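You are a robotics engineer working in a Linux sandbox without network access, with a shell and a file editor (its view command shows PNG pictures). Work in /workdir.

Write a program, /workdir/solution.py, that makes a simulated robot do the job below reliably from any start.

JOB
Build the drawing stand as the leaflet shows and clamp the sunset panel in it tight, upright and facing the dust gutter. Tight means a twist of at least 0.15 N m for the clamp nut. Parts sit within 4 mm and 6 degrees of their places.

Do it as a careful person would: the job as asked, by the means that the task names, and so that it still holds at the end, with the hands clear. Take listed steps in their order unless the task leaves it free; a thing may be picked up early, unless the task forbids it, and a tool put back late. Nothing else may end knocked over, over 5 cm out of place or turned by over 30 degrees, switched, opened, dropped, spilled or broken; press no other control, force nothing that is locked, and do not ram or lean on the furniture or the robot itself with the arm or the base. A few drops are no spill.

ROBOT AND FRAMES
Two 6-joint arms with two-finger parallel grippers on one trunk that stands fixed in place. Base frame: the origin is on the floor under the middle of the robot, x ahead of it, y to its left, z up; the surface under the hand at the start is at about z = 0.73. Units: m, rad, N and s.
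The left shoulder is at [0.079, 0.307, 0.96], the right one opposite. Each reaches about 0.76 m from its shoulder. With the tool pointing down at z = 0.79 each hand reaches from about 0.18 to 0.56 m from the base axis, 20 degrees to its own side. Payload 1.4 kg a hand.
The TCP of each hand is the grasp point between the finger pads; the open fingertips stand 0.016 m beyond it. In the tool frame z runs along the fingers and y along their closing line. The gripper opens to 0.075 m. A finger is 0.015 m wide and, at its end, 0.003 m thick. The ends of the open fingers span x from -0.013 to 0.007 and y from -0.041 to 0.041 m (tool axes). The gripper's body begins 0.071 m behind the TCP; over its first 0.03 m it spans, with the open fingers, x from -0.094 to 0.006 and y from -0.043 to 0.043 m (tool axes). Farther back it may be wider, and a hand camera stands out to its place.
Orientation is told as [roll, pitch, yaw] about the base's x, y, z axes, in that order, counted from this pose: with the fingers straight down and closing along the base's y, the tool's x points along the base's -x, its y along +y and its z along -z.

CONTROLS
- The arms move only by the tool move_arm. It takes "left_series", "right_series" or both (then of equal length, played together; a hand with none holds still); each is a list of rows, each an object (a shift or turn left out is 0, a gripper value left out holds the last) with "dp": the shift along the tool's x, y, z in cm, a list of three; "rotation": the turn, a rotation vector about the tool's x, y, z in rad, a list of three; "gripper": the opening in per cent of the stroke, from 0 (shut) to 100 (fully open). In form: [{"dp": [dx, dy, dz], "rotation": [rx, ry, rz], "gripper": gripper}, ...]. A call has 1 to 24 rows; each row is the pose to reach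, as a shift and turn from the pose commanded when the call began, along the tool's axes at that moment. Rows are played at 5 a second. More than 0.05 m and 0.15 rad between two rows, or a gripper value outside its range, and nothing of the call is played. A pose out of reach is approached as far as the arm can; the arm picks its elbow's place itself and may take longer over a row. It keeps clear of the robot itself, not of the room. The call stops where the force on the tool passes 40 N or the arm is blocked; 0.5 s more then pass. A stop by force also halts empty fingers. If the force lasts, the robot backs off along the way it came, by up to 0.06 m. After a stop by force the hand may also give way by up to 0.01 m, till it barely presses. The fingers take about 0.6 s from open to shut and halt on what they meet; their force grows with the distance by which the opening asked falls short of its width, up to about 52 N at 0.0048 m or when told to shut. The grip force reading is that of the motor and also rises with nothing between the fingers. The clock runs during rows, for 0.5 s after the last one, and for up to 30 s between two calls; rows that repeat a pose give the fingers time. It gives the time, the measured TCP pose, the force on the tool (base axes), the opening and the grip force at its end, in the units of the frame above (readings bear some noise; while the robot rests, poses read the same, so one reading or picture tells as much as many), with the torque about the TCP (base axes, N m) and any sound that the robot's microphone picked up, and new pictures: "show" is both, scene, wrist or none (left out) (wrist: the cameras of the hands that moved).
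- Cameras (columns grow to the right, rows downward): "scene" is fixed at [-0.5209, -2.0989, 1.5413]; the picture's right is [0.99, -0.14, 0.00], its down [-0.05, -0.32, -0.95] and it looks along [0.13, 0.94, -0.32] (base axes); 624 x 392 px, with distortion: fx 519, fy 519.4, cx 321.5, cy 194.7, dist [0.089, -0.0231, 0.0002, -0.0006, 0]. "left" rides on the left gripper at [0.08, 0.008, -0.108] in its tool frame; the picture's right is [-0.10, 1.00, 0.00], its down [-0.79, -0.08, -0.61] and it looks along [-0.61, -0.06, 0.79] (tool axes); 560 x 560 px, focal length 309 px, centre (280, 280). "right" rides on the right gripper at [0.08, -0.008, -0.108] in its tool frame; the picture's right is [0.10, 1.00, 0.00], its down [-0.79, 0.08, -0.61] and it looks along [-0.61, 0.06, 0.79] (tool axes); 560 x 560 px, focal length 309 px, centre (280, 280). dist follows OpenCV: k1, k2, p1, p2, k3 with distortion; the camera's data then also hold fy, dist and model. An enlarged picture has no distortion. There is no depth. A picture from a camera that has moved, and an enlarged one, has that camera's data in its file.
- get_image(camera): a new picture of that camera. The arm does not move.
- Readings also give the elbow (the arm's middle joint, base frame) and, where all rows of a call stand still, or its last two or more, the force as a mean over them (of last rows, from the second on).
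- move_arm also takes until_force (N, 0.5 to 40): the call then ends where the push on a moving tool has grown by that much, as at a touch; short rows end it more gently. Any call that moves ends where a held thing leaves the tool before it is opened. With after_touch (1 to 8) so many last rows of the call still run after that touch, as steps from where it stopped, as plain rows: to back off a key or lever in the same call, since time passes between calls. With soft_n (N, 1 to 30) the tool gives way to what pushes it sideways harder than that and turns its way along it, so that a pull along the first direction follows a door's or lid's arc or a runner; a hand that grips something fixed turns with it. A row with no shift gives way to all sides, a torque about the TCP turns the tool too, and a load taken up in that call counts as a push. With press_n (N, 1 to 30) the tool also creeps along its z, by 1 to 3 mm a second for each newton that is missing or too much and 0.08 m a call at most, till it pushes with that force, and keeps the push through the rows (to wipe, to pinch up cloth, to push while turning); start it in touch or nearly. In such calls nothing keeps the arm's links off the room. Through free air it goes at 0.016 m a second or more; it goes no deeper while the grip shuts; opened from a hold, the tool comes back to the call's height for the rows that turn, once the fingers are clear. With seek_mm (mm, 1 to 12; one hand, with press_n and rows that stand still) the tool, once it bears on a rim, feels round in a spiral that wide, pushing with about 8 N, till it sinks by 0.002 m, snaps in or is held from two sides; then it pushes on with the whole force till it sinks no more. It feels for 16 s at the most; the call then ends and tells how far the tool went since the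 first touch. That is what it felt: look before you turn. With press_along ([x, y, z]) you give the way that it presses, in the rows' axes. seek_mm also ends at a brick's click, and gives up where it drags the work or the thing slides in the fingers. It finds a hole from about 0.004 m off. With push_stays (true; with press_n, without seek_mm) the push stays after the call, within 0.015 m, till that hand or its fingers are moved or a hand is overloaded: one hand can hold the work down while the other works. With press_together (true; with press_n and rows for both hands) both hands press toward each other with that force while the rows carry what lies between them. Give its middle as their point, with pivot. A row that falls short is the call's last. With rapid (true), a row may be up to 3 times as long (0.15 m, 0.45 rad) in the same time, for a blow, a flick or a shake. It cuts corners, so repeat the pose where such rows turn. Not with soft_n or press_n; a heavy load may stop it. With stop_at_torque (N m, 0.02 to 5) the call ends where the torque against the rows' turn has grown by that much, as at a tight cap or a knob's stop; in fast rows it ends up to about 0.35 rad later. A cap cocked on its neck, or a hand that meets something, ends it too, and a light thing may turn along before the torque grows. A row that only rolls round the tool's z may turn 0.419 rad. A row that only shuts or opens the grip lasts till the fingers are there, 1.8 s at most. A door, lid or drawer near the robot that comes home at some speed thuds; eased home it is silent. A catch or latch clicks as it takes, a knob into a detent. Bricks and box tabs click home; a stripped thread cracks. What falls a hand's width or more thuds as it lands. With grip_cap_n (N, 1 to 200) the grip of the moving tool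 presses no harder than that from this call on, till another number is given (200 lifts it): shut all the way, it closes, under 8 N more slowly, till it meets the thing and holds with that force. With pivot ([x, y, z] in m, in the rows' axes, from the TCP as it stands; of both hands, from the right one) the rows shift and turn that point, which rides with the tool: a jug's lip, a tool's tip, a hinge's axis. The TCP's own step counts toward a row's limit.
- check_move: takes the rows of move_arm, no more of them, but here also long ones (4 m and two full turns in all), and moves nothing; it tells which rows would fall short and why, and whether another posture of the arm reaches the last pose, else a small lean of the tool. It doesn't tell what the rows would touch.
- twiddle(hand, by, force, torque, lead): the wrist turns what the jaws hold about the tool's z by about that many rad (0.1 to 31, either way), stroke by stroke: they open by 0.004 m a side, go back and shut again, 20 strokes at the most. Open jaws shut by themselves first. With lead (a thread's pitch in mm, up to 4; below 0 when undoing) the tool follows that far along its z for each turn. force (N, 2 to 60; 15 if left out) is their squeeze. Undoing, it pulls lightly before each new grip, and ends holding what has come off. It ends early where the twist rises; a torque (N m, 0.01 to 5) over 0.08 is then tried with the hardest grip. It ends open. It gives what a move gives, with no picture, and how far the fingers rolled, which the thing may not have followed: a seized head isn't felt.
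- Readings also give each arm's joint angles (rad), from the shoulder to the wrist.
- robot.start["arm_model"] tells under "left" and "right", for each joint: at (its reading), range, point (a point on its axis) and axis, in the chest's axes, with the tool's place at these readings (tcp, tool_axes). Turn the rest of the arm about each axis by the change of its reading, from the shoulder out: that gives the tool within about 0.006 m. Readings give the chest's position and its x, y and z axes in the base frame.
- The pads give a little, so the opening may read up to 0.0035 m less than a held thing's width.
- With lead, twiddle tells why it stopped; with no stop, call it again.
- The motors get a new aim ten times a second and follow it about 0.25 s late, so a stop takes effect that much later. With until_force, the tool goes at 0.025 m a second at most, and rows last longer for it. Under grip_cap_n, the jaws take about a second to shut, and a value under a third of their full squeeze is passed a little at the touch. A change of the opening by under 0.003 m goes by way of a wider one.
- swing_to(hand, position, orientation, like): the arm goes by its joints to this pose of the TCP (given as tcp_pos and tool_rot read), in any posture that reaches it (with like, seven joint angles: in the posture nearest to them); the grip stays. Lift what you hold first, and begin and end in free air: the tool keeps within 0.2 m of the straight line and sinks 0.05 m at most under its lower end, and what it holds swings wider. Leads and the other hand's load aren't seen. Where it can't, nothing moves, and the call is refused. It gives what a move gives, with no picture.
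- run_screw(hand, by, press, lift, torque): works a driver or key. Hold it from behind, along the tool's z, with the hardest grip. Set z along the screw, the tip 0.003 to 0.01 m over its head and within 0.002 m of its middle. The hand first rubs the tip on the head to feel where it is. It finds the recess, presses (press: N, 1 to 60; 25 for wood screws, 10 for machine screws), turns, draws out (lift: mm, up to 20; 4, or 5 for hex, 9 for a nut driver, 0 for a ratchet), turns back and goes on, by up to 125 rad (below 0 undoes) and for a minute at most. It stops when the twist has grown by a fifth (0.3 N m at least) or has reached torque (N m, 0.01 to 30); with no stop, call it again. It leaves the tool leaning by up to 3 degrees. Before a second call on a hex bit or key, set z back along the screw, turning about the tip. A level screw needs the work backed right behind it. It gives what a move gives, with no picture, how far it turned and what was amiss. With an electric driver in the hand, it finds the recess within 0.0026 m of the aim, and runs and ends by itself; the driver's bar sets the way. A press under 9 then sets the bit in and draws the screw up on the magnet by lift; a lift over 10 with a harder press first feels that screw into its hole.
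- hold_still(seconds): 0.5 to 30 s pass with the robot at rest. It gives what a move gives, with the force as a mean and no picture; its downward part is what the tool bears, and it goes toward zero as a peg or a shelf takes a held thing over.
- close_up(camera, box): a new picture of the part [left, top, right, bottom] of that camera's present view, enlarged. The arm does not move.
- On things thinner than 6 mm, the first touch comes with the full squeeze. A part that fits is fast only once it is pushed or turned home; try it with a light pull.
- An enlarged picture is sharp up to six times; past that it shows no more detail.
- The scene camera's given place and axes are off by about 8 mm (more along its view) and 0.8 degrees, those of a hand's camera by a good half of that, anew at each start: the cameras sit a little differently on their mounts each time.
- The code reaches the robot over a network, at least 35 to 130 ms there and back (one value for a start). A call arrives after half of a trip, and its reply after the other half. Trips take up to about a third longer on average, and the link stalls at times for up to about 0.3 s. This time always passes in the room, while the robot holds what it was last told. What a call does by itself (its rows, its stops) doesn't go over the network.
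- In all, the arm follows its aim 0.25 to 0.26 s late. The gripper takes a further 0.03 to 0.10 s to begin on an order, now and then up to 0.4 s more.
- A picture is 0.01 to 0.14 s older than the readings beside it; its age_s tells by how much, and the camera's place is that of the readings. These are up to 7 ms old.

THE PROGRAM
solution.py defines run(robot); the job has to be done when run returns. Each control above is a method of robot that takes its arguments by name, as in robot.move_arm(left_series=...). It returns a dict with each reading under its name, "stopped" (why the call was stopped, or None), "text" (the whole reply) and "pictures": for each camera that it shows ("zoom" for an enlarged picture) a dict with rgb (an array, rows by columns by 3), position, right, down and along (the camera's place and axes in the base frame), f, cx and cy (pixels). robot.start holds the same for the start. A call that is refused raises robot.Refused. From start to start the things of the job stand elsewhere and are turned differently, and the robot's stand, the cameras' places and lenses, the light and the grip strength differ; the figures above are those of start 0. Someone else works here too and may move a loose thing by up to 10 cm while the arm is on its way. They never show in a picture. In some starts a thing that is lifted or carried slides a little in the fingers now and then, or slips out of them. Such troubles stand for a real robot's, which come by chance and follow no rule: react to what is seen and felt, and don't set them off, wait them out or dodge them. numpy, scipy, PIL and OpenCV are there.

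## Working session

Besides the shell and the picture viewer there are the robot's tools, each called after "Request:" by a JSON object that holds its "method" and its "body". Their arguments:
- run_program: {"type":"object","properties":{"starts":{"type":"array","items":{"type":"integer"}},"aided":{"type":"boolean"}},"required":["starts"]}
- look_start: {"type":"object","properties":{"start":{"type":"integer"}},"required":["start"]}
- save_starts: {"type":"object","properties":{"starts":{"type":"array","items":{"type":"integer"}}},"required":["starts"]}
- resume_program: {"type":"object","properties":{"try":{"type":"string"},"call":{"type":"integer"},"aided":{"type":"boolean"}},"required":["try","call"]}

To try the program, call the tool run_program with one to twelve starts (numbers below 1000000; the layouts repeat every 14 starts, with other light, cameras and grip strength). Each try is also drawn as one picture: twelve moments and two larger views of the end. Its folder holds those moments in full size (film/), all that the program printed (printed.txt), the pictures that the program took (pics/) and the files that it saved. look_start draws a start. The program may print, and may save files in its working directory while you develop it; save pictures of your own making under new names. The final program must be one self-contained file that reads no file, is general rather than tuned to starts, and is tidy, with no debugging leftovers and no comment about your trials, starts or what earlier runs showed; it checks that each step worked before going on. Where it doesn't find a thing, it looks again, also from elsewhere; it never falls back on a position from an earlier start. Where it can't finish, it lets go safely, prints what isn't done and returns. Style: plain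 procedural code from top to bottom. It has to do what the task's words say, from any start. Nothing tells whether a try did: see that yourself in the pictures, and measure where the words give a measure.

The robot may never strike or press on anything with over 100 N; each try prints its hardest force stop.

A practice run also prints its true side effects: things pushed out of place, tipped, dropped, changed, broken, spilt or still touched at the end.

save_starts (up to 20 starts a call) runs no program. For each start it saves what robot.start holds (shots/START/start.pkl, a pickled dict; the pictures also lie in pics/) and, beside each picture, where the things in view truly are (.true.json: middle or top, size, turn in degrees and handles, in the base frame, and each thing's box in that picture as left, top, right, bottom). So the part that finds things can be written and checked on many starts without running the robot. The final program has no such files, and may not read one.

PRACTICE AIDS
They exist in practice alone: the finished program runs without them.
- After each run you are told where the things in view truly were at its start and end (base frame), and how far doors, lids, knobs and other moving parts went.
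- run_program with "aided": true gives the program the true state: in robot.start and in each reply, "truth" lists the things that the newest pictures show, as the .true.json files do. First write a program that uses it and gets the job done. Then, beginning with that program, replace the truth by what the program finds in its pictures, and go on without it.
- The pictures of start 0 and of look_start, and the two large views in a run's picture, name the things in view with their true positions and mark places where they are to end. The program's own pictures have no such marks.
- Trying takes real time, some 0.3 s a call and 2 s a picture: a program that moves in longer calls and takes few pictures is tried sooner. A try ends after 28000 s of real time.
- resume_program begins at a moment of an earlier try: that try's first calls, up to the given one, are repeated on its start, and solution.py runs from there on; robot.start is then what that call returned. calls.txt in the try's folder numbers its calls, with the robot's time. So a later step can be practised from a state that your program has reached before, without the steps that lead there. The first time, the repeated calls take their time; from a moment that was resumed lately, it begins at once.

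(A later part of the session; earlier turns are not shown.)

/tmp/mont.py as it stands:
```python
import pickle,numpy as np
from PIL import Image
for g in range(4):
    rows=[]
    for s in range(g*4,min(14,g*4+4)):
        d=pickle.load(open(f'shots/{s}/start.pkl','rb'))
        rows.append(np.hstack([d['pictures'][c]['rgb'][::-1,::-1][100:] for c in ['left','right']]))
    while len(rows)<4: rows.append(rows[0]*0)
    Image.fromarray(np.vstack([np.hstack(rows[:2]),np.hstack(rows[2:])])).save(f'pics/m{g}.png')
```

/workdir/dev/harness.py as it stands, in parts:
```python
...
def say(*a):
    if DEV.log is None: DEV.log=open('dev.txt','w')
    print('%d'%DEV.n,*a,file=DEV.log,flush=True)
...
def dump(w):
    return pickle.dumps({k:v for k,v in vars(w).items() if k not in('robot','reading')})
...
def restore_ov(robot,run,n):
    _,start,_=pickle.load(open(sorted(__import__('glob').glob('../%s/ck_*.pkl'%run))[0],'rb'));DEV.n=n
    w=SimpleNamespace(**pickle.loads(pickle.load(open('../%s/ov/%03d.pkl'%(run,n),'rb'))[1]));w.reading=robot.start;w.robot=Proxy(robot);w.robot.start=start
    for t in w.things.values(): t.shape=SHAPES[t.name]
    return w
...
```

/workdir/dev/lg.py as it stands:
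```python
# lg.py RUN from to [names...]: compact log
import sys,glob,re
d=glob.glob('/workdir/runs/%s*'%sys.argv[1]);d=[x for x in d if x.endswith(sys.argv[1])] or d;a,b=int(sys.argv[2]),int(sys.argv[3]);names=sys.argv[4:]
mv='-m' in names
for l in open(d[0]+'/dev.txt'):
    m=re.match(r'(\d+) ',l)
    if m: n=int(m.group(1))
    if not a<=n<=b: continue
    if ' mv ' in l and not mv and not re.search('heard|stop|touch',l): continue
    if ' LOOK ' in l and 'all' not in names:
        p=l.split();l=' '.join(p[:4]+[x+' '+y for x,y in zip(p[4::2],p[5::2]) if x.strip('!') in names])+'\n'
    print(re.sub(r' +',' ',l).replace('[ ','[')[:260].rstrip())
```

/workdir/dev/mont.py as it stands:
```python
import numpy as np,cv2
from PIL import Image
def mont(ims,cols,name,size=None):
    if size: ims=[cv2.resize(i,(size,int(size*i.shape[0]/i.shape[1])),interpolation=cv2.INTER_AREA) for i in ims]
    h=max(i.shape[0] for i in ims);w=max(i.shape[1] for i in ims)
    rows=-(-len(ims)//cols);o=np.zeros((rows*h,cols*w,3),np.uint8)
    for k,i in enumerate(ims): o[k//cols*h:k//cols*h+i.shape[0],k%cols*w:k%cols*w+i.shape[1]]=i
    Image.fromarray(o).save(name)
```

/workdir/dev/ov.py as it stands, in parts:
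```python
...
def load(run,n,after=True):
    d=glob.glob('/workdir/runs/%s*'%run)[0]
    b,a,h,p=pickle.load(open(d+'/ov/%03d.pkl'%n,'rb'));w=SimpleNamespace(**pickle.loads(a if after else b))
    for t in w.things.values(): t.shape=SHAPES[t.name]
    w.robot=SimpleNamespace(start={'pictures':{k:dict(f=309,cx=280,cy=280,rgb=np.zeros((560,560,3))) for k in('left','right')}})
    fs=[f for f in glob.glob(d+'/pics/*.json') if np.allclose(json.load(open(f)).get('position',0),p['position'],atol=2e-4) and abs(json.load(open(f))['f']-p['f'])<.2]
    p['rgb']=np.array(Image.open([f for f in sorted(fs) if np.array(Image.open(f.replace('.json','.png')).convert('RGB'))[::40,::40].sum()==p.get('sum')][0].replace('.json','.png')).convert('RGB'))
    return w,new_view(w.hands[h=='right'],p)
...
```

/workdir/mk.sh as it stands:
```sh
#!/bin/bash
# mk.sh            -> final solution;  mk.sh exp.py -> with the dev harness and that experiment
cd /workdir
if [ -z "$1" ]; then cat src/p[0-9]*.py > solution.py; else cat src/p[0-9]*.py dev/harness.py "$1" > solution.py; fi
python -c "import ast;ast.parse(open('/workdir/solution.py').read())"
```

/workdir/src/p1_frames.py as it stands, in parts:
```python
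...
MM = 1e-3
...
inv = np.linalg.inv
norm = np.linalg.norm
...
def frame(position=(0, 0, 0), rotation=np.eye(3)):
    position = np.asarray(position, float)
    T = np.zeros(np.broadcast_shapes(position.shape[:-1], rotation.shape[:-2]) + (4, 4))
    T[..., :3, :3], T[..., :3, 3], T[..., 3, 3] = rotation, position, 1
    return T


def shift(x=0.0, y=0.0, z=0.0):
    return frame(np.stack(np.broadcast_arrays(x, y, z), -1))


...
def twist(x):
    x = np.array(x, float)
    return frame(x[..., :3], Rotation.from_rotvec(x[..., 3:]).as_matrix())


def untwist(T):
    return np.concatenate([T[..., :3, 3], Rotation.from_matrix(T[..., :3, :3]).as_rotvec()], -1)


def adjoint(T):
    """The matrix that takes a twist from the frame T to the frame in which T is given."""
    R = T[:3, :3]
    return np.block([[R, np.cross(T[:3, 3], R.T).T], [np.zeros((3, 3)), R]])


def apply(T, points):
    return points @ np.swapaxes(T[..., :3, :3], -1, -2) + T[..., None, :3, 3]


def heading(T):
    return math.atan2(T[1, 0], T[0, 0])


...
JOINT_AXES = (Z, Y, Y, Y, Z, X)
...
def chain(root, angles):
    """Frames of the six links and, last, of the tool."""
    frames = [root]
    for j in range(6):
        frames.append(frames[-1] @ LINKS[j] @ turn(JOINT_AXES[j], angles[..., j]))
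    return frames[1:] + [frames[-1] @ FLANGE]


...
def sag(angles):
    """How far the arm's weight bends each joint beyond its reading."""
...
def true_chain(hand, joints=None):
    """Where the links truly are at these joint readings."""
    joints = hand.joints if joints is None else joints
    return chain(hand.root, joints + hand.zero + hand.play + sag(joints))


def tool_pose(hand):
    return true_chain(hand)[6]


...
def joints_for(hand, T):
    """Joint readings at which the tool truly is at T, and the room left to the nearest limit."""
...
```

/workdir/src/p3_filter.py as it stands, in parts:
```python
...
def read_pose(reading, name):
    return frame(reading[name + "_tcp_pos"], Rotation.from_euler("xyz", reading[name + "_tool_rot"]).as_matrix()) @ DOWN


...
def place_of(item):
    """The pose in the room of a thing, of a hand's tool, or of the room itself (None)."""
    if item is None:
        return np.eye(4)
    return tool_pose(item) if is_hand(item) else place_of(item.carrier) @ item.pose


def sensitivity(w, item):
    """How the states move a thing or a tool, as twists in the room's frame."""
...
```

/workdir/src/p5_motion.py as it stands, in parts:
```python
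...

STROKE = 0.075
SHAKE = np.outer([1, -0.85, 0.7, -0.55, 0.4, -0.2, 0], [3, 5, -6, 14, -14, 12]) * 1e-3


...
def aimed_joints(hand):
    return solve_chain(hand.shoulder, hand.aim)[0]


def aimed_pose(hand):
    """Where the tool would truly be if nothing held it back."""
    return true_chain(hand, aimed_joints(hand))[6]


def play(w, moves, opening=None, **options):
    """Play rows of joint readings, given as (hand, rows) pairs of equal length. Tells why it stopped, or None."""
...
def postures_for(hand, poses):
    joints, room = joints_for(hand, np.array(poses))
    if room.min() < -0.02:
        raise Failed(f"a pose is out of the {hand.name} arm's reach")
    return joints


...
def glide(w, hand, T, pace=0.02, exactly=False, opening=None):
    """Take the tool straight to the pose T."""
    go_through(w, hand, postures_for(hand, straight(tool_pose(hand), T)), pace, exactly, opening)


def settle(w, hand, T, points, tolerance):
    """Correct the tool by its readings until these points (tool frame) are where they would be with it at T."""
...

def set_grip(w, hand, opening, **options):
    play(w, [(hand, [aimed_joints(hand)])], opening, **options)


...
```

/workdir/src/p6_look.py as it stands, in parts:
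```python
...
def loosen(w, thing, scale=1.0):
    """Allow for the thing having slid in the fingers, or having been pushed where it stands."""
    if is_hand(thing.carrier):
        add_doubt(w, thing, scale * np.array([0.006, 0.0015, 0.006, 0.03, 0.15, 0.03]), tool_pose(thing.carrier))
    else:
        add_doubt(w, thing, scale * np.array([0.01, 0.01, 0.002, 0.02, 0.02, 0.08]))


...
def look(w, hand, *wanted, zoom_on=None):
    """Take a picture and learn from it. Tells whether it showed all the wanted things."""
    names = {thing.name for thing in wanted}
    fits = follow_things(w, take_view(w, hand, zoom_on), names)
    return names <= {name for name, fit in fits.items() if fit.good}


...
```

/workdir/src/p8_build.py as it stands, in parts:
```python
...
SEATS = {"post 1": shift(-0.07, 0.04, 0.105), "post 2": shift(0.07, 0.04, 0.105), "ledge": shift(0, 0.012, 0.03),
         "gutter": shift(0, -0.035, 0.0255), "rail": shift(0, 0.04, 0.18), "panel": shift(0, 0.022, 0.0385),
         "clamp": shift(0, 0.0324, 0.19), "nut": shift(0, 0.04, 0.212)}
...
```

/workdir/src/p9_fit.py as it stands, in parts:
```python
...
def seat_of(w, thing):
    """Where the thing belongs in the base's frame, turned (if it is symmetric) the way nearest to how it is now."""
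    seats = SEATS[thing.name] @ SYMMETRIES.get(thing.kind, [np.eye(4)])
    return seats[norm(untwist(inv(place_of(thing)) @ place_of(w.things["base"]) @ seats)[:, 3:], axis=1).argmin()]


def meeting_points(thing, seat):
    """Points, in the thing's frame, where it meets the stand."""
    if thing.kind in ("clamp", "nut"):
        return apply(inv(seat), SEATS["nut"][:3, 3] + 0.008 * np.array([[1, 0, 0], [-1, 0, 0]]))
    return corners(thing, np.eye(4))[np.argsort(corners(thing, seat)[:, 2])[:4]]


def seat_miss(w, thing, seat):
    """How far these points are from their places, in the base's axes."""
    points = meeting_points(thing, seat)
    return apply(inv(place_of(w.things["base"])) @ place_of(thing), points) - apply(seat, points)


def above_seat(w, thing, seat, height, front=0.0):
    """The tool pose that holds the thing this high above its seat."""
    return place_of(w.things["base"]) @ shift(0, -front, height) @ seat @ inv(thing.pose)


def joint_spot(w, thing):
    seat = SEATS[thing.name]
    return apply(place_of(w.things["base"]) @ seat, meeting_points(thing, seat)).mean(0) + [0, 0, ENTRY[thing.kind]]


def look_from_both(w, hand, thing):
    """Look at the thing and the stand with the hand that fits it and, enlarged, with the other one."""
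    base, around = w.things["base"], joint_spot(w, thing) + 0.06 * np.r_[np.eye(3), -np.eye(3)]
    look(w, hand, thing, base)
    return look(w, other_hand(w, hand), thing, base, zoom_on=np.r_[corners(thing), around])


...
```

```bash
cd /workdir
python - <<'E'
s=open('src/p5_motion.py').read()
s=s.replace('''def set_grip(''','''def bearing(hand, poses, point, forces):
    """Rows that hold the tool at these poses while a point of it (tool frame) bears on something with these forces."""
    rows = postures_for(hand, poses)
    frames = true_chain(hand, rows)
    at = frames[6][:, :3, :3] @ point + frames[6][:, :3, 3]
    torques = [(F[:, :3, axis] * np.cross(at - F[:, :3, 3], forces)).sum(1) for F, axis in zip(frames, JOINT_AXES)]
    return rows + np.transpose(torques) / STIFFNESS


def set_grip(''').replace("STROKE = 0.075\n","STROKE = 0.075\nSTIFFNESS = np.array([300, 300, 250, 14, 14, 11])\n")
open('src/p5_motion.py','w').write(s)
E
cat > dev/e2.py <<'E'
def experiment(robot):
    w=restore_ov(robot,'018_start4',156);t=w.things['post 2'];hand=t.carrier;seat=seat_of(w,t);base=w.things['base']
    glide(w,hand,shift(z=.008)@tool_pose(hand),.004);loosen(w,t,.3);loosen(w,base,.1);look_from_both(w,hand,t)
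    for d in [(0,0),(1.2,0),(-1.2,0),(0,1.2),(0,-1.2),(0,0),(1.2,1.2),(-1.2,-1.2)]:
        pts=apply(t.pose,meeting_points(t,seat));S=shift(d[0]*MM,d[1]*MM)@seat
        settle(w,hand,above_seat(w,t,S,.023),pts,.0006);m0=seat_miss(w,t,seat).mean(0)*1e3
        A=aimed_pose(hand)
        z=np.r_[.001,.002,.003,.0035,[.004]*10];f=np.r_[0,0,0,.5,1,1.5,2,2.5,[3]*6]
        rows=bearing(hand,shift(z=-z)@A,pts.mean(0),np.outer(f,[0,0,-1]));rows[:-1]+=.6*SHAKE[0]*(-1)**np.arange(len(rows)-1)[:,None]
        play(w,[(hand,rows)]);m1=seat_miss(w,t,seat).mean(0)*1e3
        say(d,m0,m1,w.reading['right_force'],'IN' if m1[2]<17 else '')
        play(w,[(hand,postures_for(hand,shift(z=np.array([-.005,-.003,0,.002]))@A))])
        loosen(w,t,.1);look(w,hand,t)
E
./mk.sh dev/e2.py
```

```text
(no output)
```

Request:
{"method": "resume_program", "body": {"try": "018_start4", "call": 156}}

```text
start 4: the program ran to its end; ended at 322 s after 44 calls; force stops 0; side effects: te post1 is still touched; picture: runs/022_start4/film.png
truly, at the start (base frame, m): stand base middle [0.354, 0.014, 0.76], turned -39.0 degrees; stand post middle [0.417, -0.238, 0.748], turned -178.0 degrees; stand post middle [0.473, -0.236, 0.748], turned -178.0 degrees; head rail middle [0.645, -0.397, 0.759], turned -38.0 degrees; grooved ledge middle [0.352, 0.265, 0.75], turned -50.0 degrees; dust gutter middle [0.474, 0.275, 0.749], turned -88.0 degrees; sunset panel middle [0.607, -0.18, 0.829], turned -88.0 degrees; panel clamp middle [0.552, 0.324, 0.75], turned 161.0 degrees; clamp nut middle [0.621, -0.024, 0.746], turned -118.0 degrees; slotted block middle [0.605, -0.18, 0.753], turned -88.0 degrees; drawing board middle [0.621, 0.021, 0.734], turned -88.0 degrees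; drawing stand leaflet middle [0.75, 0.146, 0.872], turned -88.0 degrees
truly, at the end (base frame, m): stand base middle [0.312, -0.101, 0.752], turned -88.0 degrees; stand post middle [0.35, -0.029, 0.835], turned -87.0 degrees; stand post middle [0.353, -0.167, 0.859], turned 93.0 degrees; head rail middle [0.645, -0.397, 0.759], turned -38.0 degrees; grooved ledge middle [0.352, 0.265, 0.75], turned -50.0 degrees; dust gutter middle [0.474, 0.275, 0.749], turned -88.0 degrees; sunset panel middle [0.607, -0.18, 0.829], turned -88.0 degrees; panel clamp middle [0.552, 0.324, 0.75], turned 161.0 degrees; clamp nut middle [0.621, -0.024, 0.746], turned -118.0 degrees; drawing board middle [0.621, 0.021, 0.734], turned -88.0 degrees; slotted block middle [0.605, -0.18, 0.753], turned -88.0 degrees; drawing stand leaflet middle [0.75, 0.146, 0.872], turned -88.0 degrees; jumbo pastel middle [0.4, 0.03, 0.43], turned -94.0 degrees; jumbo pastel middle [0.4, -0.052, 0.43], turned -93.0 degrees; jumbo pastel middle [0.4, 0.112, 0.43], turned -90.0 degrees
```

```bash
cd /workdir && python dev/lg.py 022 0 999 post2| grep -v ' mv '
```

```text
158 LOOK r f309 post2 90,75/2/61
159 LOOK l f632 post2 92,77/1/97
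162 (0, 0) [0.2 0.1 23.3] [1.7 0. 19. ] [-2.0, -1.7, 4.3]
164 LOOK r f309 post2 85,75/11/60
167 (1.2, 0) [1.5 0.3 23.1] [0.5 1.6 20.1] [-0.1, 0.3, 4.6]
169 LOOK r f309 post2 88,75/2/59
173 (-1.2, 0) [-1.2 0.5 23.2] [0.2 2.4 20.4] [-0.4, -0.4, 1.2]
175 LOOK r f309 post2 84,75/1/59
178 (0, 1.2) [-0.4 1.4 23.5] [-0.6 3.1 20.2] [-1.9, -1.2, 3.7]
180 LOOK r f309 post2 89,75/1/59
183 (0, -1.2) [-0.5 -1. 23.5] [1.1 1.2 19.8] [-1.3, 0.8, 5.1]
185 LOOK r f309 post2 89,75/1/59
188 (0, 0) [0.1 -0.6 22.8] [-0. 1.8 19.9] [-0.4, -1.1, 1.0]
190 LOOK r f309 post2 91,80/1/57
193 (1.2, 1.2) [0.6 1.5 23.3] [3.3 -0.2 18. ] [0.5, 0.7, -0.8]
195 LOOK r f309 post2 89,80/0/57
198 (-1.2, -1.2) [-1.2 -1.7 22.9] [-0.7 0.8 19.8] [-0.9, -0.5, 3.0]
200 LOOK r f309 post2 91,86/1/57
```

```bash
cd /workdir && cat > dev/e2.py <<'E'
def ramp(keys):
    keys=np.array(keys,float);t=np.cumsum(keys[:,0])
    return np.array([np.interp(np.arange(t[0],t[-1]+1),t,c) for c in keys[:,1:].T]).T
def experiment(robot):
    w=restore_ov(robot,'018_start4',156);t=w.things['post 2'];hand=t.carrier;seat=seat_of(w,t);base=w.things['base']
    glide(w,hand,shift(z=.008)@tool_pose(hand),.004);loosen(w,t,.3);loosen(w,base,.1);look_from_both(w,hand,t)
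    for sx,sy in [(1,1),(1,-1),(-1,1),(-1,-1)]*2:
        pivot=shift(*(SEATS[t.name][:2,3]+[.009*sx,.005*sy]),.03);sg=np.array([sx,sy,1])
        def pose(k): return place_of(base)@pivot@twist(np.c_[k[:,[0,0,1]]*sg*MM,k[:,2:3]*[-.2*sy,.12*sx,0]])@inv(pivot)@shift(z=.02)@seat@inv(t.pose)
        #        n  xy  z  tilt Fxy Fz
        k=ramp([[0,-3,2,1,0,0],[4,-3,-2,1,0,-1.5],[5,0,-2.5,1,2,-2.5],[2,0,-2.5,1,2.5,-2.5],[8,0,-3,0,2.5,-2.5],[4,0,-5,0,0,-2]])
        P=pose(k);pt=(inv(P[-1])@place_of(base)@pivot)[:3,3]
        if joints_for(hand,P)[1].min()<.03: say('unreachable',sx,sy);continue
        settle(w,hand,P[0],pt[None],.001);m0=seat_miss(w,t,seat).mean(0)*1e3
        rows=bearing(hand,P,pt,k[:,[3,3,4]]*sg@place_of(base)[:3,:3].T);rows[:-1]+=.6*SHAKE[0]*(-1)**np.arange(len(rows)-1)[:,None]
        ms=[]
        for a,b in((0,5),(5,12),(12,20),(20,24)): play(w,[(hand,rows[a:b])]);ms.append(seat_miss(w,t,seat).mean(0)*1e3)
        say(sx,sy,m0,*ms,w.reading['right_force'],'IN' if ms[-1][2]<17 else '')
        if ms[-1][2]<17:
            hand.aim=read_pose(w.reading,hand.name);play(w,[(hand,list(aimed_joints(hand)+SHAKE))]);say('relaxed',seat_miss(w,t,seat).mean(0)*1e3)
        play(w,[(hand,postures_for(hand,shift(z=np.array([-.006,-.003,0,.003,.006]))@above_seat(w,t,seat,.02)))])
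        loosen(w,t,.1);look(w,hand,t)
E
./mk.sh dev/e2.py
```

```text
(no output)
```

Request:
{"method": "resume_program", "body": {"try": "018_start4", "call": 156}}

```text
start 4: the program ran to its end; ended at 358 s after 62 calls; force stops 0; side effects: te post1 is still touched; picture: runs/023_start4/film.png
truly, at the start (base frame, m): stand base middle [0.354, 0.014, 0.76], turned -39.0 degrees; stand post middle [0.417, -0.238, 0.748], turned -178.0 degrees; stand post middle [0.473, -0.236, 0.748], turned -178.0 degrees; head rail middle [0.645, -0.397, 0.759], turned -38.0 degrees; grooved ledge middle [0.352, 0.265, 0.75], turned -50.0 degrees; dust gutter middle [0.474, 0.275, 0.749], turned -88.0 degrees; sunset panel middle [0.607, -0.18, 0.829], turned -88.0 degrees; panel clamp middle [0.552, 0.324, 0.75], turned 161.0 degrees; clamp nut middle [0.621, -0.024, 0.746], turned -118.0 degrees; slotted block middle [0.605, -0.18, 0.753], turned -88.0 degrees; drawing board middle [0.621, 0.021, 0.734], turned -88.0 degrees; drawing stand leaflet middle [0.75, 0.146, 0.872], turned -88.0 degrees
truly, at the end (base frame, m): stand base middle [0.312, -0.101, 0.752], turned -88.0 degrees; stand post middle [0.35, -0.029, 0.835], turned -87.0 degrees; stand post middle [0.354, -0.179, 0.855], turned 92.0 degrees; head rail middle [0.645, -0.397, 0.759], turned -38.0 degrees; grooved ledge middle [0.352, 0.265, 0.75], turned -50.0 degrees; dust gutter middle [0.474, 0.275, 0.749], turned -88.0 degrees; sunset panel middle [0.607, -0.18, 0.829], turned -88.0 degrees; panel clamp middle [0.552, 0.324, 0.75], turned 161.0 degrees; clamp nut middle [0.621, -0.024, 0.746], turned -118.0 degrees; drawing board middle [0.621, 0.021, 0.734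], turned -88.0 degrees; slotted block middle [0.605, -0.18, 0.753], turned -88.0 degrees; drawing stand leaflet middle [0.75, 0.146, 0.872], turned -88.0 degrees; jumbo pastel middle [0.4, 0.03, 0.43], turned -94.0 degrees; jumbo pastel middle [0.4, -0.052, 0.43], turned -93.0 degrees; jumbo pastel middle [0.4, 0.112, 0.43], turned -90.0 degrees
```

```bash
cd /workdir && python dev/lg.py 023 0 999 post2| grep -v ' mv '
```

```text
158 LOOK r f309 post2 90,75/2/61
159 LOOK l f632 post2 92,77/1/97
164 1 1 [-3.1 -3.3 23.6] [-1.2 -5.8 19.5] [8.1 0.1 18.5] [8.1 0.4 16.4] [5. -1. 13.] [0.0, -0.6, 1.5] IN
165 relaxed [4.9 -1.2 13.1]
167 LOOK r f309 post2 90,75/12/60
167 unreachable 1 -1
175 -1 1 [3.2 -3.4 24.5] [4.4 -2.9 20.7] [-1.5 2.7 20.4] [-1.5 4.8 19.1] [1.2 2.9 16.5] [0.8, -1.4, 1.2] IN
176 relaxed [1.2 2.5 15.7]
178 LOOK r f309 post2 86,75/1/61
184 -1 -1 [2. 2.1 23.7] [3.1 2.8 20.2] [2.6 1.7 18.8] [4.8 -3.5 14.7] [6.8 -2.9 14.5] [-1.5, 2.4, -2.6] IN
185 relaxed [6.8 -2.5 14. ]
187 LOOK r f309 post2 86,75/2/61
194 1 1 [-3.4 -3.5 23.6] [-1.8 -3.6 20.5] [4.4 2.8 20.1] [5.3 4.9 19.7] [1.8 3.8 16.6] [0.4, -0.7, 0.1] IN
195 relaxed [1.5 3.4 16.8]
197 LOOK r f309 post2 88,75/1/61
197 unreachable 1 -1
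206 -1 1 [3.7 -2.2 24.5] [2.6 -4.1 20.9] [-2.1 1.2 20.5] [-2.9 4.3 19.2] [0.2 3.6 17. ] [1.7, 1.6, 1.6] IN
207 relaxed [0. 3.4 15.7]
209 LOOK r f309 post2 83,75/1/61
215 -1 -1 [3.4 2.2 23.2] [2.9 3.7 21.1] [1.8 1.9 19.3] [3.6 -4.7 14.5] [6.7 -3.1 13.6] [-0.3, 3.3, 0.7] IN
216 relaxed [6.6 -3. 13.4]
218 LOOK r f309 post2 88,75/1/62
```

```bash
cd /workdir/dev && OMP_NUM_THREADS=1 python ov.py 018_start4 124 125 129 156 -s 800; cat > t_rel.py <<'E'
from ov import *
for n in sys.argv[3:]:
    w,v=load(sys.argv[1],int(n));t=w.things[sys.argv[2]];b=w.things['base']
    F=frame(joint_spot(w,t),place_of(b)[:3,:3]);G=adjoint(inv(F))@(sensitivity(w,t)-sensitivity(w,b))
    print(n,np.sqrt((G@w.cov@G.T).diagonal())*1e3,place_of(b)[:3,3]*1e3,np.degrees(heading(place_of(b))),place_of(t)[:3,3]*1e3)
E
python t_rel.py 018_start4 'post 2' 109 124 125 129 133 136 141 156
```

```text
109 [0.24 0.09 0.21 1.71 1.25 0.96] [309.84 -99.99 733.08] -88.1351004050393 [ 471.98 -236.34  747.88]
124 [0.27 0.73 0.17 5.02 1.26 7.46] [ 309.61 -100.75  732.8 ] -88.16990525965412 [ 350.87 -168.92  863.92]
125 [0.72 0.39 0.26 1.82 2.5  4.65] [312.12 -99.84 732.28] -88.06654082368584 [ 350.78 -168.93  863.87]
129 [1.51 0.81 0.42 5.07 9.35 6.21] [314.4  -98.26 732.08] -87.71788103982983 [ 357.57 -169.65  857.72]
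133 [1.51 0.8  0.4  5.07 9.28 5.7 ] [ 310.28 -101.27  732.88] -88.34563071486276 [ 353.82 -169.43  859.27]
136 [ 1.68  0.89  0.43  5.84 10.85  5.83] [312.15 -99.33 732.1 ] -87.90947583532368 [ 358.4  -168.75  855.88]
141 [1.46 0.77 0.39 4.77 8.82 6.1 ] [314.38 -97.51 731.7 ] -87.70394474406449 [ 358.22 -165.87  858.35]
156 [ 1.54  0.82  0.36  5.59 10.4   5.03] [312.61 -98.66 731.44] -87.5042672461636 [ 359.74 -167.23  855.72]
```

View /workdir/tmp/a.png

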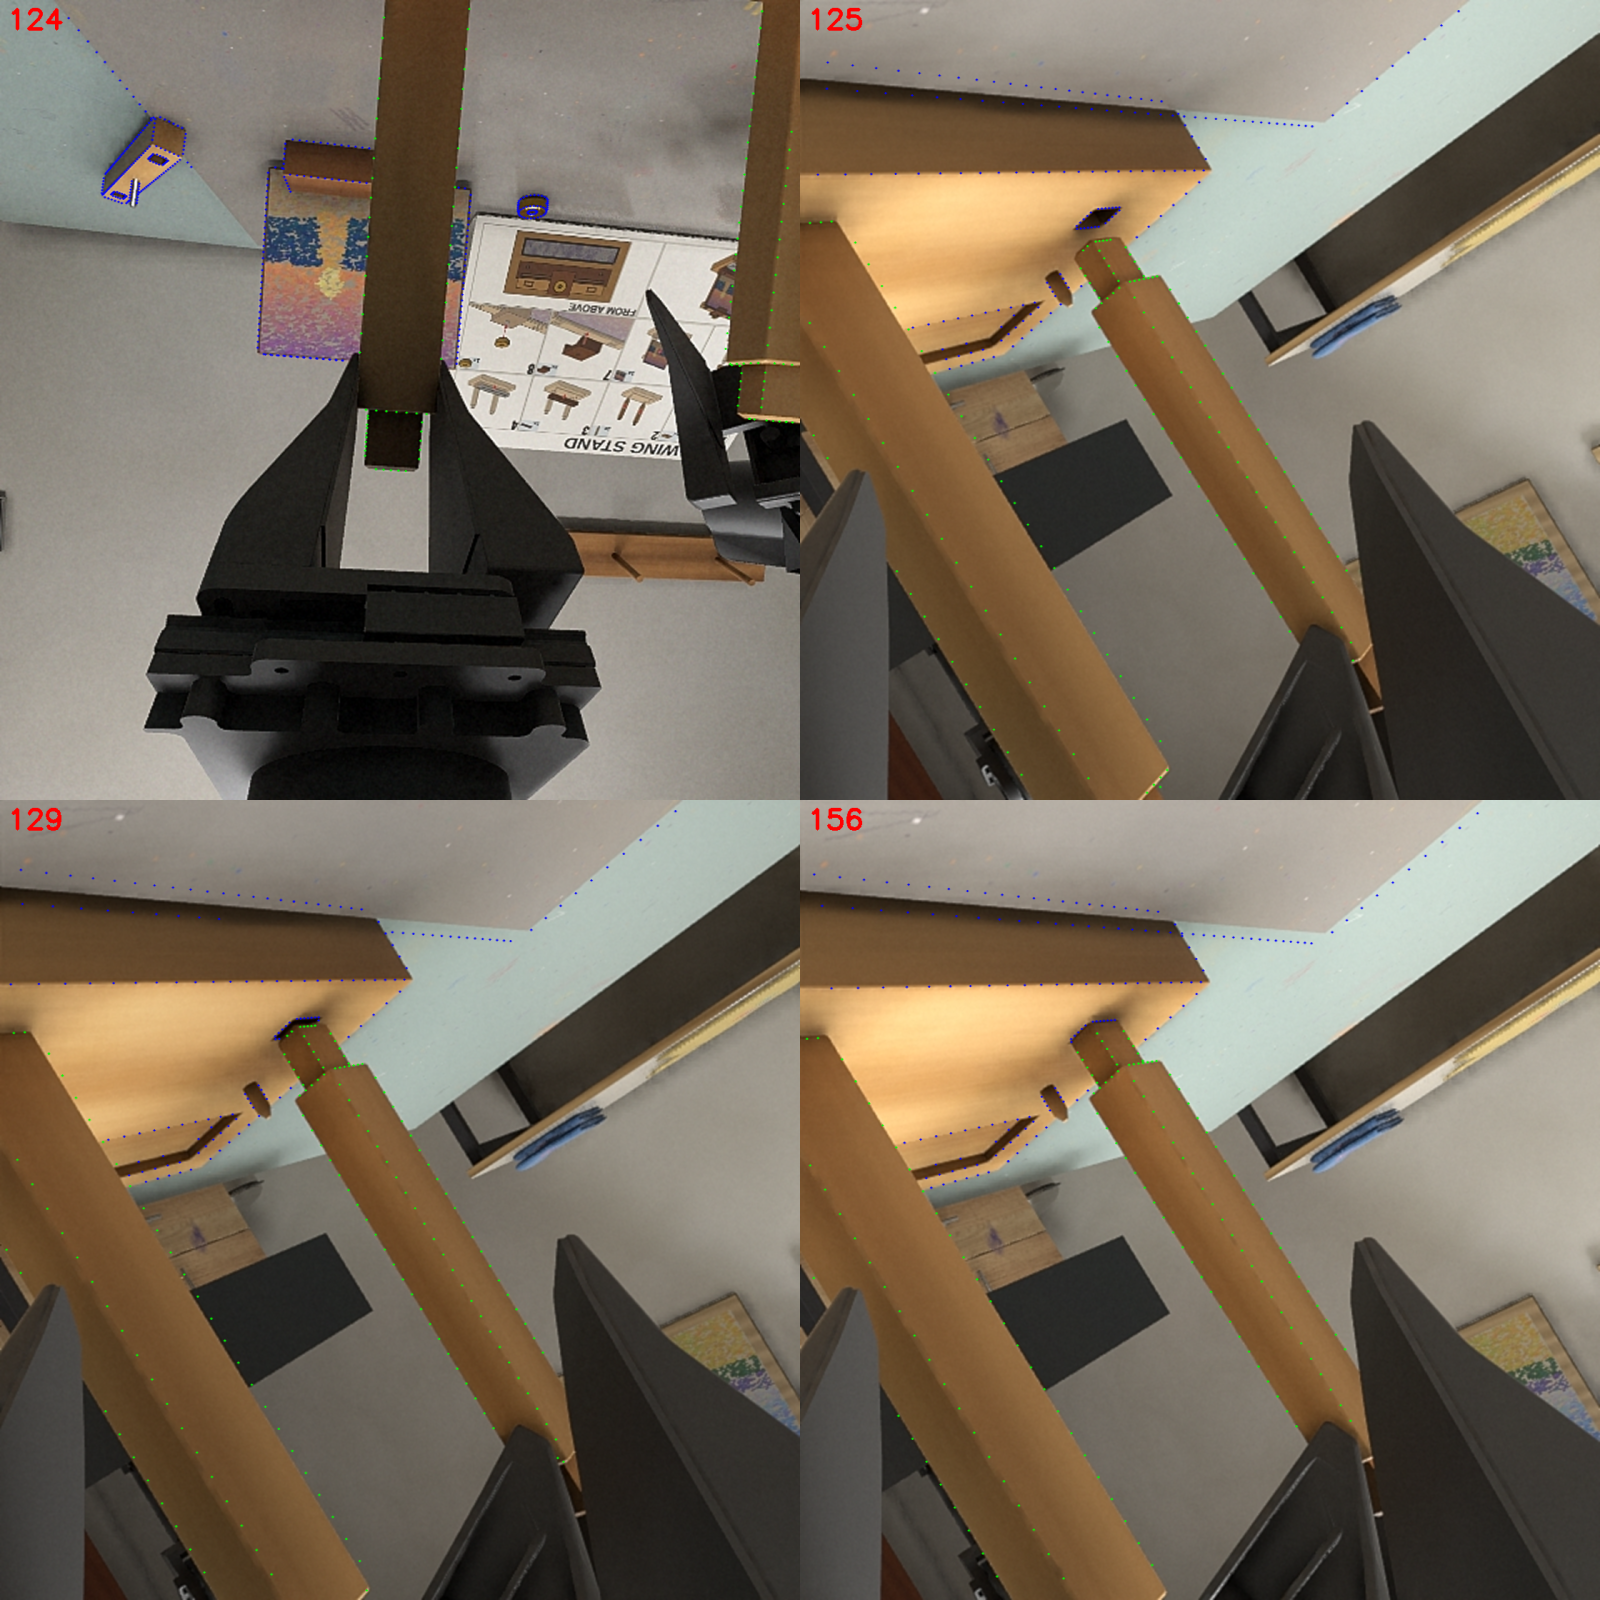

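```bash
cd /workdir/dev && cat > t_w.py <<'E'
from common import *
np.set_printoptions(precision=1,suppress=True,linewidth=220)
d=glob.glob('/workdir/runs/%s*'%sys.argv[1])[0]
for f in sorted(glob.glob(d+'/ov/*.pkl')):
    n=int(f[-7:-4])
    if not int(sys.argv[2])<=n<=int(sys.argv[3]): continue
    b,a,h,p=pickle.load(open(f,'rb'));w=SimpleNamespace(**pickle.loads(a))
    print(n,h[0],*['%s %s %s'%(k,place_of(w.things[k])[:3,3]*1e3,place_of(w.things[k])[:2,2]*1e3) for k in sys.argv[4:]],untwist(inv(w.hands[0].shoulder)@w.hands[0].root)*1e3)
E
python t_w.py 018_start4 0 135 base board | awk 'NR%2==0 || NR>45'; python lg.py 018_start4 124 133 all
```

```text
6 l base [354.9  13.8 737.4] [-55.5   0.7] board [375.9  10.3 730.3] [0.6 0.1] [ 8.3  3.6  0.6  3.2 -5.8 -0.2]
10 l base [354.6  14.1 737.9] [-55.8   0.3] board [375.6  10.7 730.8] [1.1 0.3] [ 7.7  1.  -1.   2.9 -7.4 -0. ]
14 l base [354.4  13.8 738. ] [-54.8   2.1] board [375.5  10.6 730.8] [1.1 0.3] [  8.3   1.2  -0.5   0.6 -11.1  -0.1]
18 r base [354.3  13.5 737.9] [-53.4   1.7] board [375.4  10.5 730.8] [1.3 0.4] [  8.5   0.5   0.5   1.5 -11.5  -0.1]
22 r base [354.3  13.5 738.1] [-54.4   0.6] board [375.4  10.5 730.8] [1.6 0.5] [  8.6   0.3   0.8   1.8 -11.2  -0.1]
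26 r base [354.3  13.8 738.2] [-53.5   0.1] board [375.4  10.8 730.9] [1.8 0.6] [  8.9   0.9   1.1   2.  -10.7  -0.1]
34 r base [354.1  13.6 738.3] [-52.9  -0.6] board [375.3  10.8 730.9] [2.  0.6] [ 7.6  0.1  1.2  0.1 -7.3 -0.1]
43 r base [ 310.2 -100.7  731.4] [8.5 4.6] board [375.3  10.9 730.9] [1.8 0.9] [ 7.4  0.7  1.5  1.1 -7.1 -0.1]
50 r base [ 310.2 -100.9  731.5] [9.4 2.7] board [375.3  10.6 731. ] [2.2 0.8] [ 7.6  0.6  1.7  1.  -6.4 -0.1]
57 r base [ 310.1 -100.9  731.8] [10.5  2.5] board [375.1  10.6 731.1] [2.6 0.9] [ 7.8  0.6  2.   0.7 -5.4 -0.1]
61 l base [ 310.1 -101.7  732.6] [15.1  7.3] board [375.1  10.5 731.1] [2.6 0.8] [ 8.3  0.7  1.6  0.5 -4.8 -0.1]
64 l base [ 310.  -101.7  732.6] [15.6  7.4] board [375.1  10.5 731.1] [2.6 0.8] [ 8.4  0.7  1.5  0.5 -4.6 -0.2]
67 l base [ 310.2 -101.7  732.9] [15.5  5.3] board [375.1  10.4 731.1] [2.7 0.8] [ 8.8  0.8  1.2  0.5 -5.2 -0.2]
71 l base [ 310.  -100.8  732.7] [15.3  4.3] board [375.1  10.4 731.1] [2.7 0.8] [ 8.9  0.8  1.3  0.4 -5.  -0.2]
76 l base [ 310.  -100.8  732.7] [15.1  4.3] board [375.   10.4 731.1] [2.7 0.8] [ 8.9  0.9  1.4  0.3 -4.8 -0.2]
79 l base [ 310.  -100.6  732.8] [15.1  4.3] board [375.   10.4 731.1] [2.8 0.9] [ 8.9  0.9  1.4  0.4 -4.8 -0.2]
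87 l base [ 309.9 -100.   732.7] [15.5  4.5] board [374.9  10.4 731.2] [2.8 0.9] [ 8.9  0.9  1.5  0.4 -4.5 -0.2]
92 l base [ 309.8 -100.   732.8] [15.4  4.7] board [374.9  10.4 731.2] [2.8 0.9] [ 8.8  0.9  1.6  0.4 -4.3 -0.2]
95 l base [ 309.8 -100.   732.9] [15.5  4.6] board [374.8  10.3 731.2] [2.8 1. ] [ 8.8  0.9  1.7  0.4 -4.2 -0.2]
99 l base [309.9 -99.9 733. ] [15.5  4.1] board [374.8  10.3 731.2] [2.9 1. ] [ 9.   1.   1.6  0.6 -4.4 -0.2]
103 l base [309.9 -99.9 733. ] [15.7  4. ] board [374.8  10.3 731.2] [2.9 1. ] [ 9.   1.   1.7  0.5 -4.3 -0.2]
109 l base [ 309.8 -100.   733.1] [16.   3.9] board [374.8  10.3 731.2] [3. 1.] [ 9.1  1.   1.7  0.5 -4.2 -0.2]
115 r base [ 309.7 -100.7  732.8] [15.9  4.5] board [374.8  10.4 731.2] [2.8 1.1] [ 9.   1.   1.7  0.2 -4.1 -0.2]
119 r base [ 309.7 -100.7  732.7] [15.3  4.1] board [374.8  10.4 731.1] [2.6 1.2] [ 9.   1.   1.7  0.1 -4.3 -0.2]
121 r base [ 309.6 -100.7  732.8] [15.5  4.3] board [374.8  10.4 731.2] [2.7 1.2] [ 8.9  1.   1.7  0.2 -4.3 -0.2]
124 r base [ 309.6 -100.8  732.8] [15.8  4.5] board [374.8  10.4 731.2] [2.8 1.2] [ 8.9  0.9  1.7  0.3 -4.3 -0.2]
125 l base [312.1 -99.8 732.3] [13.6  2.9] board [374.8  10.4 731.2] [2.8 1.2] [ 8.8  0.9  1.5  0.  -4.2 -0.2]
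128 r base [312.3 -98.9 732.4] [13.8  4. ] board [374.8  10.4 731.2] [2.9 1.3] [ 8.8  1.   1.6  0.1 -4.1 -0.2]
129 l base [314.4 -98.3 732.1] [13.2  1.8] board [374.8  10.4 731.2] [2.9 1.3] [ 8.9  1.   1.6  0.4 -4.2 -0.2]
132 r base [314.2 -97.6 732.3] [12.3  3. ] board [374.8  10.4 731.2] [2.9 1.3] [ 9.   1.1  1.6  0.6 -4.1 -0.2]
133 l base [ 310.3 -101.3  732.9] [13.4  0.7] board [374.8  10.4 731.2] [2.9 1.4] [ 9.   1.1  1.7  0.3 -4.  -0.2]
135 r base [ 309.9 -100.8  732.8] [15.5  4.6] board [374.8  10.4 731.2] [2.9 1.4] [ 9.   1.1  1.7  0.5 -3.7 -0.2]
124 LOOK r f309 post1 73,68/1/65 panel 82,79/4/90 post2 93,90/0/64 block 75,72/0/36 rail 88,85/6/177 nut 57,51/0/59
125 LOOK l f632 post1 82,77/6/62 post2 93,73/7/102 base 83,79/0/128 !board 36,23/1/44
128 LOOK r f309 post1 92,89/1/52 post2 90,87/0/64 panel 88,85/5/89 block 94,86/0/36 rail 87,83/4/177 !nut 54,48/1/59
129 LOOK l f644 post1 77,50/16/53 post2 91,73/1/102 base 84,80/0/119 !board 40,16/2/25
129 miss [3. -1.3 21. 2.8 -1.3 21. 2.9 -1.1 21.1 3. -1.1 21.1]
132 LOOK r f309 post1 98,94/1/57 panel 85,83/4/89 block 91,80/0/36 rail 85,83/3/178 post2 95,80/4/64 !nut 52,46/1/59
133 LOOK l f637 post1 85,83/9/54 post2 90,68/4/100 base 83,78/0/120 board 100,91/15/44
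133 miss [0.4 -0.7 22. 0.4 -0.6 22.1 0.4 -0.7 21.8 0.4 -0.7 21.7]
```

```bash
cd /workdir/dev && cat > c4.py <<'E'
# batch camera poses for runs 017 -> tmp/cams.pkl
from common import *
from scipy.optimize import least_squares
np.set_printoptions(precision=1,suppress=True,linewidth=220)
ALL={}
for s in (0,4,9):
    w,out=pickle.load(open('/workdir/tmp/cal%d.pkl'%s,'rb'));cams=[]
    for hand in w.hands:
        o=[x for x in out if x[0]==hand.name]
        J=np.array([x[1] for x in o]);D=np.array([x[2] for x in o]);T=np.array([x[3]['base'][0] for x in o]);I=np.array([x[3]['base'][1] for x in o])
        B=place_of(w.things['base']);W=[];Q=J+sag(J)+np.sign(D)*np.array([2.4,.8,.3,.3,.6,.5])*1e-3
        for k in range(len(J)):
            ax=np.array([adjoint(F)[:,3+a] for F,a in zip(true_chain(hand,J[k]),JOINT_AXES)]).T;A=adjoint(inv(B))@ax
            W.append(inv(np.linalg.cholesky(inv(I[k])+.0007**2*A@A.T)))
        W=np.array(W)
        def cam(x): return chain(hand.shoulder@twist(x[:6]),Q+x[6:12])[6]@hand.given_mount@twist(x[12:18])
        def err(x): return untwist(inv(B)@cam(x)@T)
        def res(x): return np.r_[(W@err(x)[...,None]).ravel(),x[:6]/[.02,.02,.02,.03,.03,.002],x[6:12]/.05,(x[12:18]-untwist(inv(hand.given_mount)@hand.mount))/[.002,.002,.002,.005,.005,.005]]
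        x=least_squares(res,np.zeros(18),loss='soft_l1').x;cams+=list(cam(x))
        P=(inv(cam(x))@B)[:,:3,3];d=norm(P,axis=1);dm=norm(T[:,:3,3],axis=1)
        print(s,hand.name,err(x).std(0)*1e3,err(x).mean(0)*1e3,'range err',np.polyfit(d-.28,dm-d,1)*1e3,(dm-d).std()*1e3)
    ALL[s]=np.array(cams)
    for n in('post 1','post 2','ledge','rail','panel'):
        E=np.array([untwist(inv(place_of(w.things[n]))@c@x[3][n][0]) for c,x in zip(cams,out) if n in x[3]])
        R=[norm(x[3][n][0][:3,3])-norm((inv(c)@place_of(w.things[n]))[:3,3]) for c,x in zip(cams,out) if n in x[3]]
        print('   ',n,len(E),E.mean(0)*1e3,E.std(0)*1e3,'range %.1f %.1f'%(np.mean(R)*1e3,np.std(R)*1e3),place_of(w.things[n])[:3,3]*1e3)
pickle.dump(ALL,open('/workdir/tmp/cams.pkl','wb'))
E
OMP_NUM_THREADS=1 python c4.py
cat > c5.py <<'E'
from common import *
import matplotlib;matplotlib.use('Agg');import matplotlib.pyplot as plt
E
python -c "import matplotlib" 
```

```text
0 left [0.5 0.4 0.3 1.8 2.  1.2] [-0.1 -0.  -0.1 -0.6 -0.  -0. ] range err [1.2 0.1] 0.33616796392966275
0 right [0.5 0.4 0.3 1.4 1.8 1.3] [-0.1 -0.  -0.1 -0.5  0.3 -0. ] range err [2.3 0. ] 0.34546145490509617
    post 1 48 [-0.2 -0.4 -0.6  0.3 -1.6 -2.3] [0.7 0.6 0.5 2.1 2.2 6. ] range 0.9 0.5 [ 466.9 -275.7  748.9]
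    post 2 48 [-0.2 -0.4 -0.6  0.5 -1.9 -0.5] [0.6 0.6 0.7 1.6 2.2 3.5] range 0.9 0.7 [ 523.2 -275.6  748.5]
    ledge 78 [-0.5 -0.1 -0.5 -0.7  0.8 -0.7] [0.7 0.7 0.5 2.6 2.1 1.8] range 0.8 0.6 [408.4 205.7 738.4]
    rail 49 [ 0.5  0.3 -0.4  0.4  0.1 -0.9] [0.6 0.7 0.5 3.3 2.2 2. ] range 0.7 0.6 [ 579.5 -275.3  739.2]
    panel 40 [ 0.7  0.1 -0.  -8.7  0.4  0.7] [0.9 0.8 0.5 7.2 2.6 5.8] range 0.6 0.9 [ 657.  -224.6  748. ]
4 left [0.6 0.5 0.3 2.6 2.3 1.5] [ 0.1 -0.  -0.  -1.2 -0.2  0.2] range err [2.5 0. ] 0.36871670019479014
4 right [0.6 0.5 0.4 2.3 1.9 2.2] [ 0.   0.  -0.1 -0.7 -0.1  0.3] range err [1.3 0.1] 0.39919937109978454
    post 1 65 [-0.5 -0.6 -0.8  1.5 -0.7 -2.2] [0.8 0.7 0.8 2.  2.8 3.9] range 1.2 0.7 [ 415.2 -238.4  749. ]
    post 2 67 [-0.5 -0.5 -0.8  1.2 -0.8  0.1] [0.8 0.7 0.8 2.1 2.4 3.7] range 1.2 0.8 [ 471.4 -236.1  748.5]
    ledge 55 [-0.4  0.2 -0.4  0.3  1.   1.1] [0.8 0.6 0.7 3.  2.6 2. ] range 0.8 0.5 [352.4 266.8 738.9]
    rail 47 [ 0.3 -0.2 -0.3  1.1  0.3 -0. ] [0.5 1.1 1.  6.2 4.1 2.3] range 0.4 0.4 [ 643.7 -396.4  734.5]
    panel 52 [ 0.7  0.   0.2 -3.3 -2.2 -1.8] [0.9 0.8 0.9 3.7 3.6 5.9] range 0.4 0.9 [ 604.4 -180.8  747.5]
9 left [0.4 0.4 0.3 2.3 1.6 1.6] [-0.  -0.  -0.  -0.7  0.1  0.2] range err [-0.6  0. ] 0.3941406345670471
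9 right [0.4 0.3 0.3 1.6 1.4 1. ] [-0.  -0.  -0.  -0.5  0.   0.2] range err [2.3 0. ] 0.38551425033625353
    post 1 56 [-0.5 -0.5 -0.6  0.5 -0.6 -3.7] [0.6 0.6 0.7 2.2 2.1 3.6] range 1.1 0.6 [ 461.9 -188.   749.2]
    post 2 67 [-0.5 -0.5 -0.7  0.2 -1.1 -2.4] [0.7 0.5 0.5 2.  2.6 2.7] range 1.0 0.6 [ 518.1 -188.   748.6]
    ledge 66 [ 0.3  0.1 -0.4 -0.8 -1.2  0.3] [0.5 0.6 0.5 5.7 2.2 1.7] range 0.7 0.6 [417.7 252.4 739.6]
    rail 29 [-0.2 -0.3 -0.4  3.9 -0.1  0.4] [ 1.1  0.7  0.7 10.8  2.8  1.9] range 0.3 0.7 [ 629.  -322.7  736.5]
    panel 55 [ 0.6  0.7  0.1  0.2  0.7 -1.3] [0.9 0.7 0.5 5.5 1.9 7.2] range 0.9 0.9 [ 652.5 -137.7  747.2]Traceback (most recent call last):
  File "<string>", line 1, in <module>
    import matplotlib
ModuleNotFoundError: No module named 'matplotlib'
```

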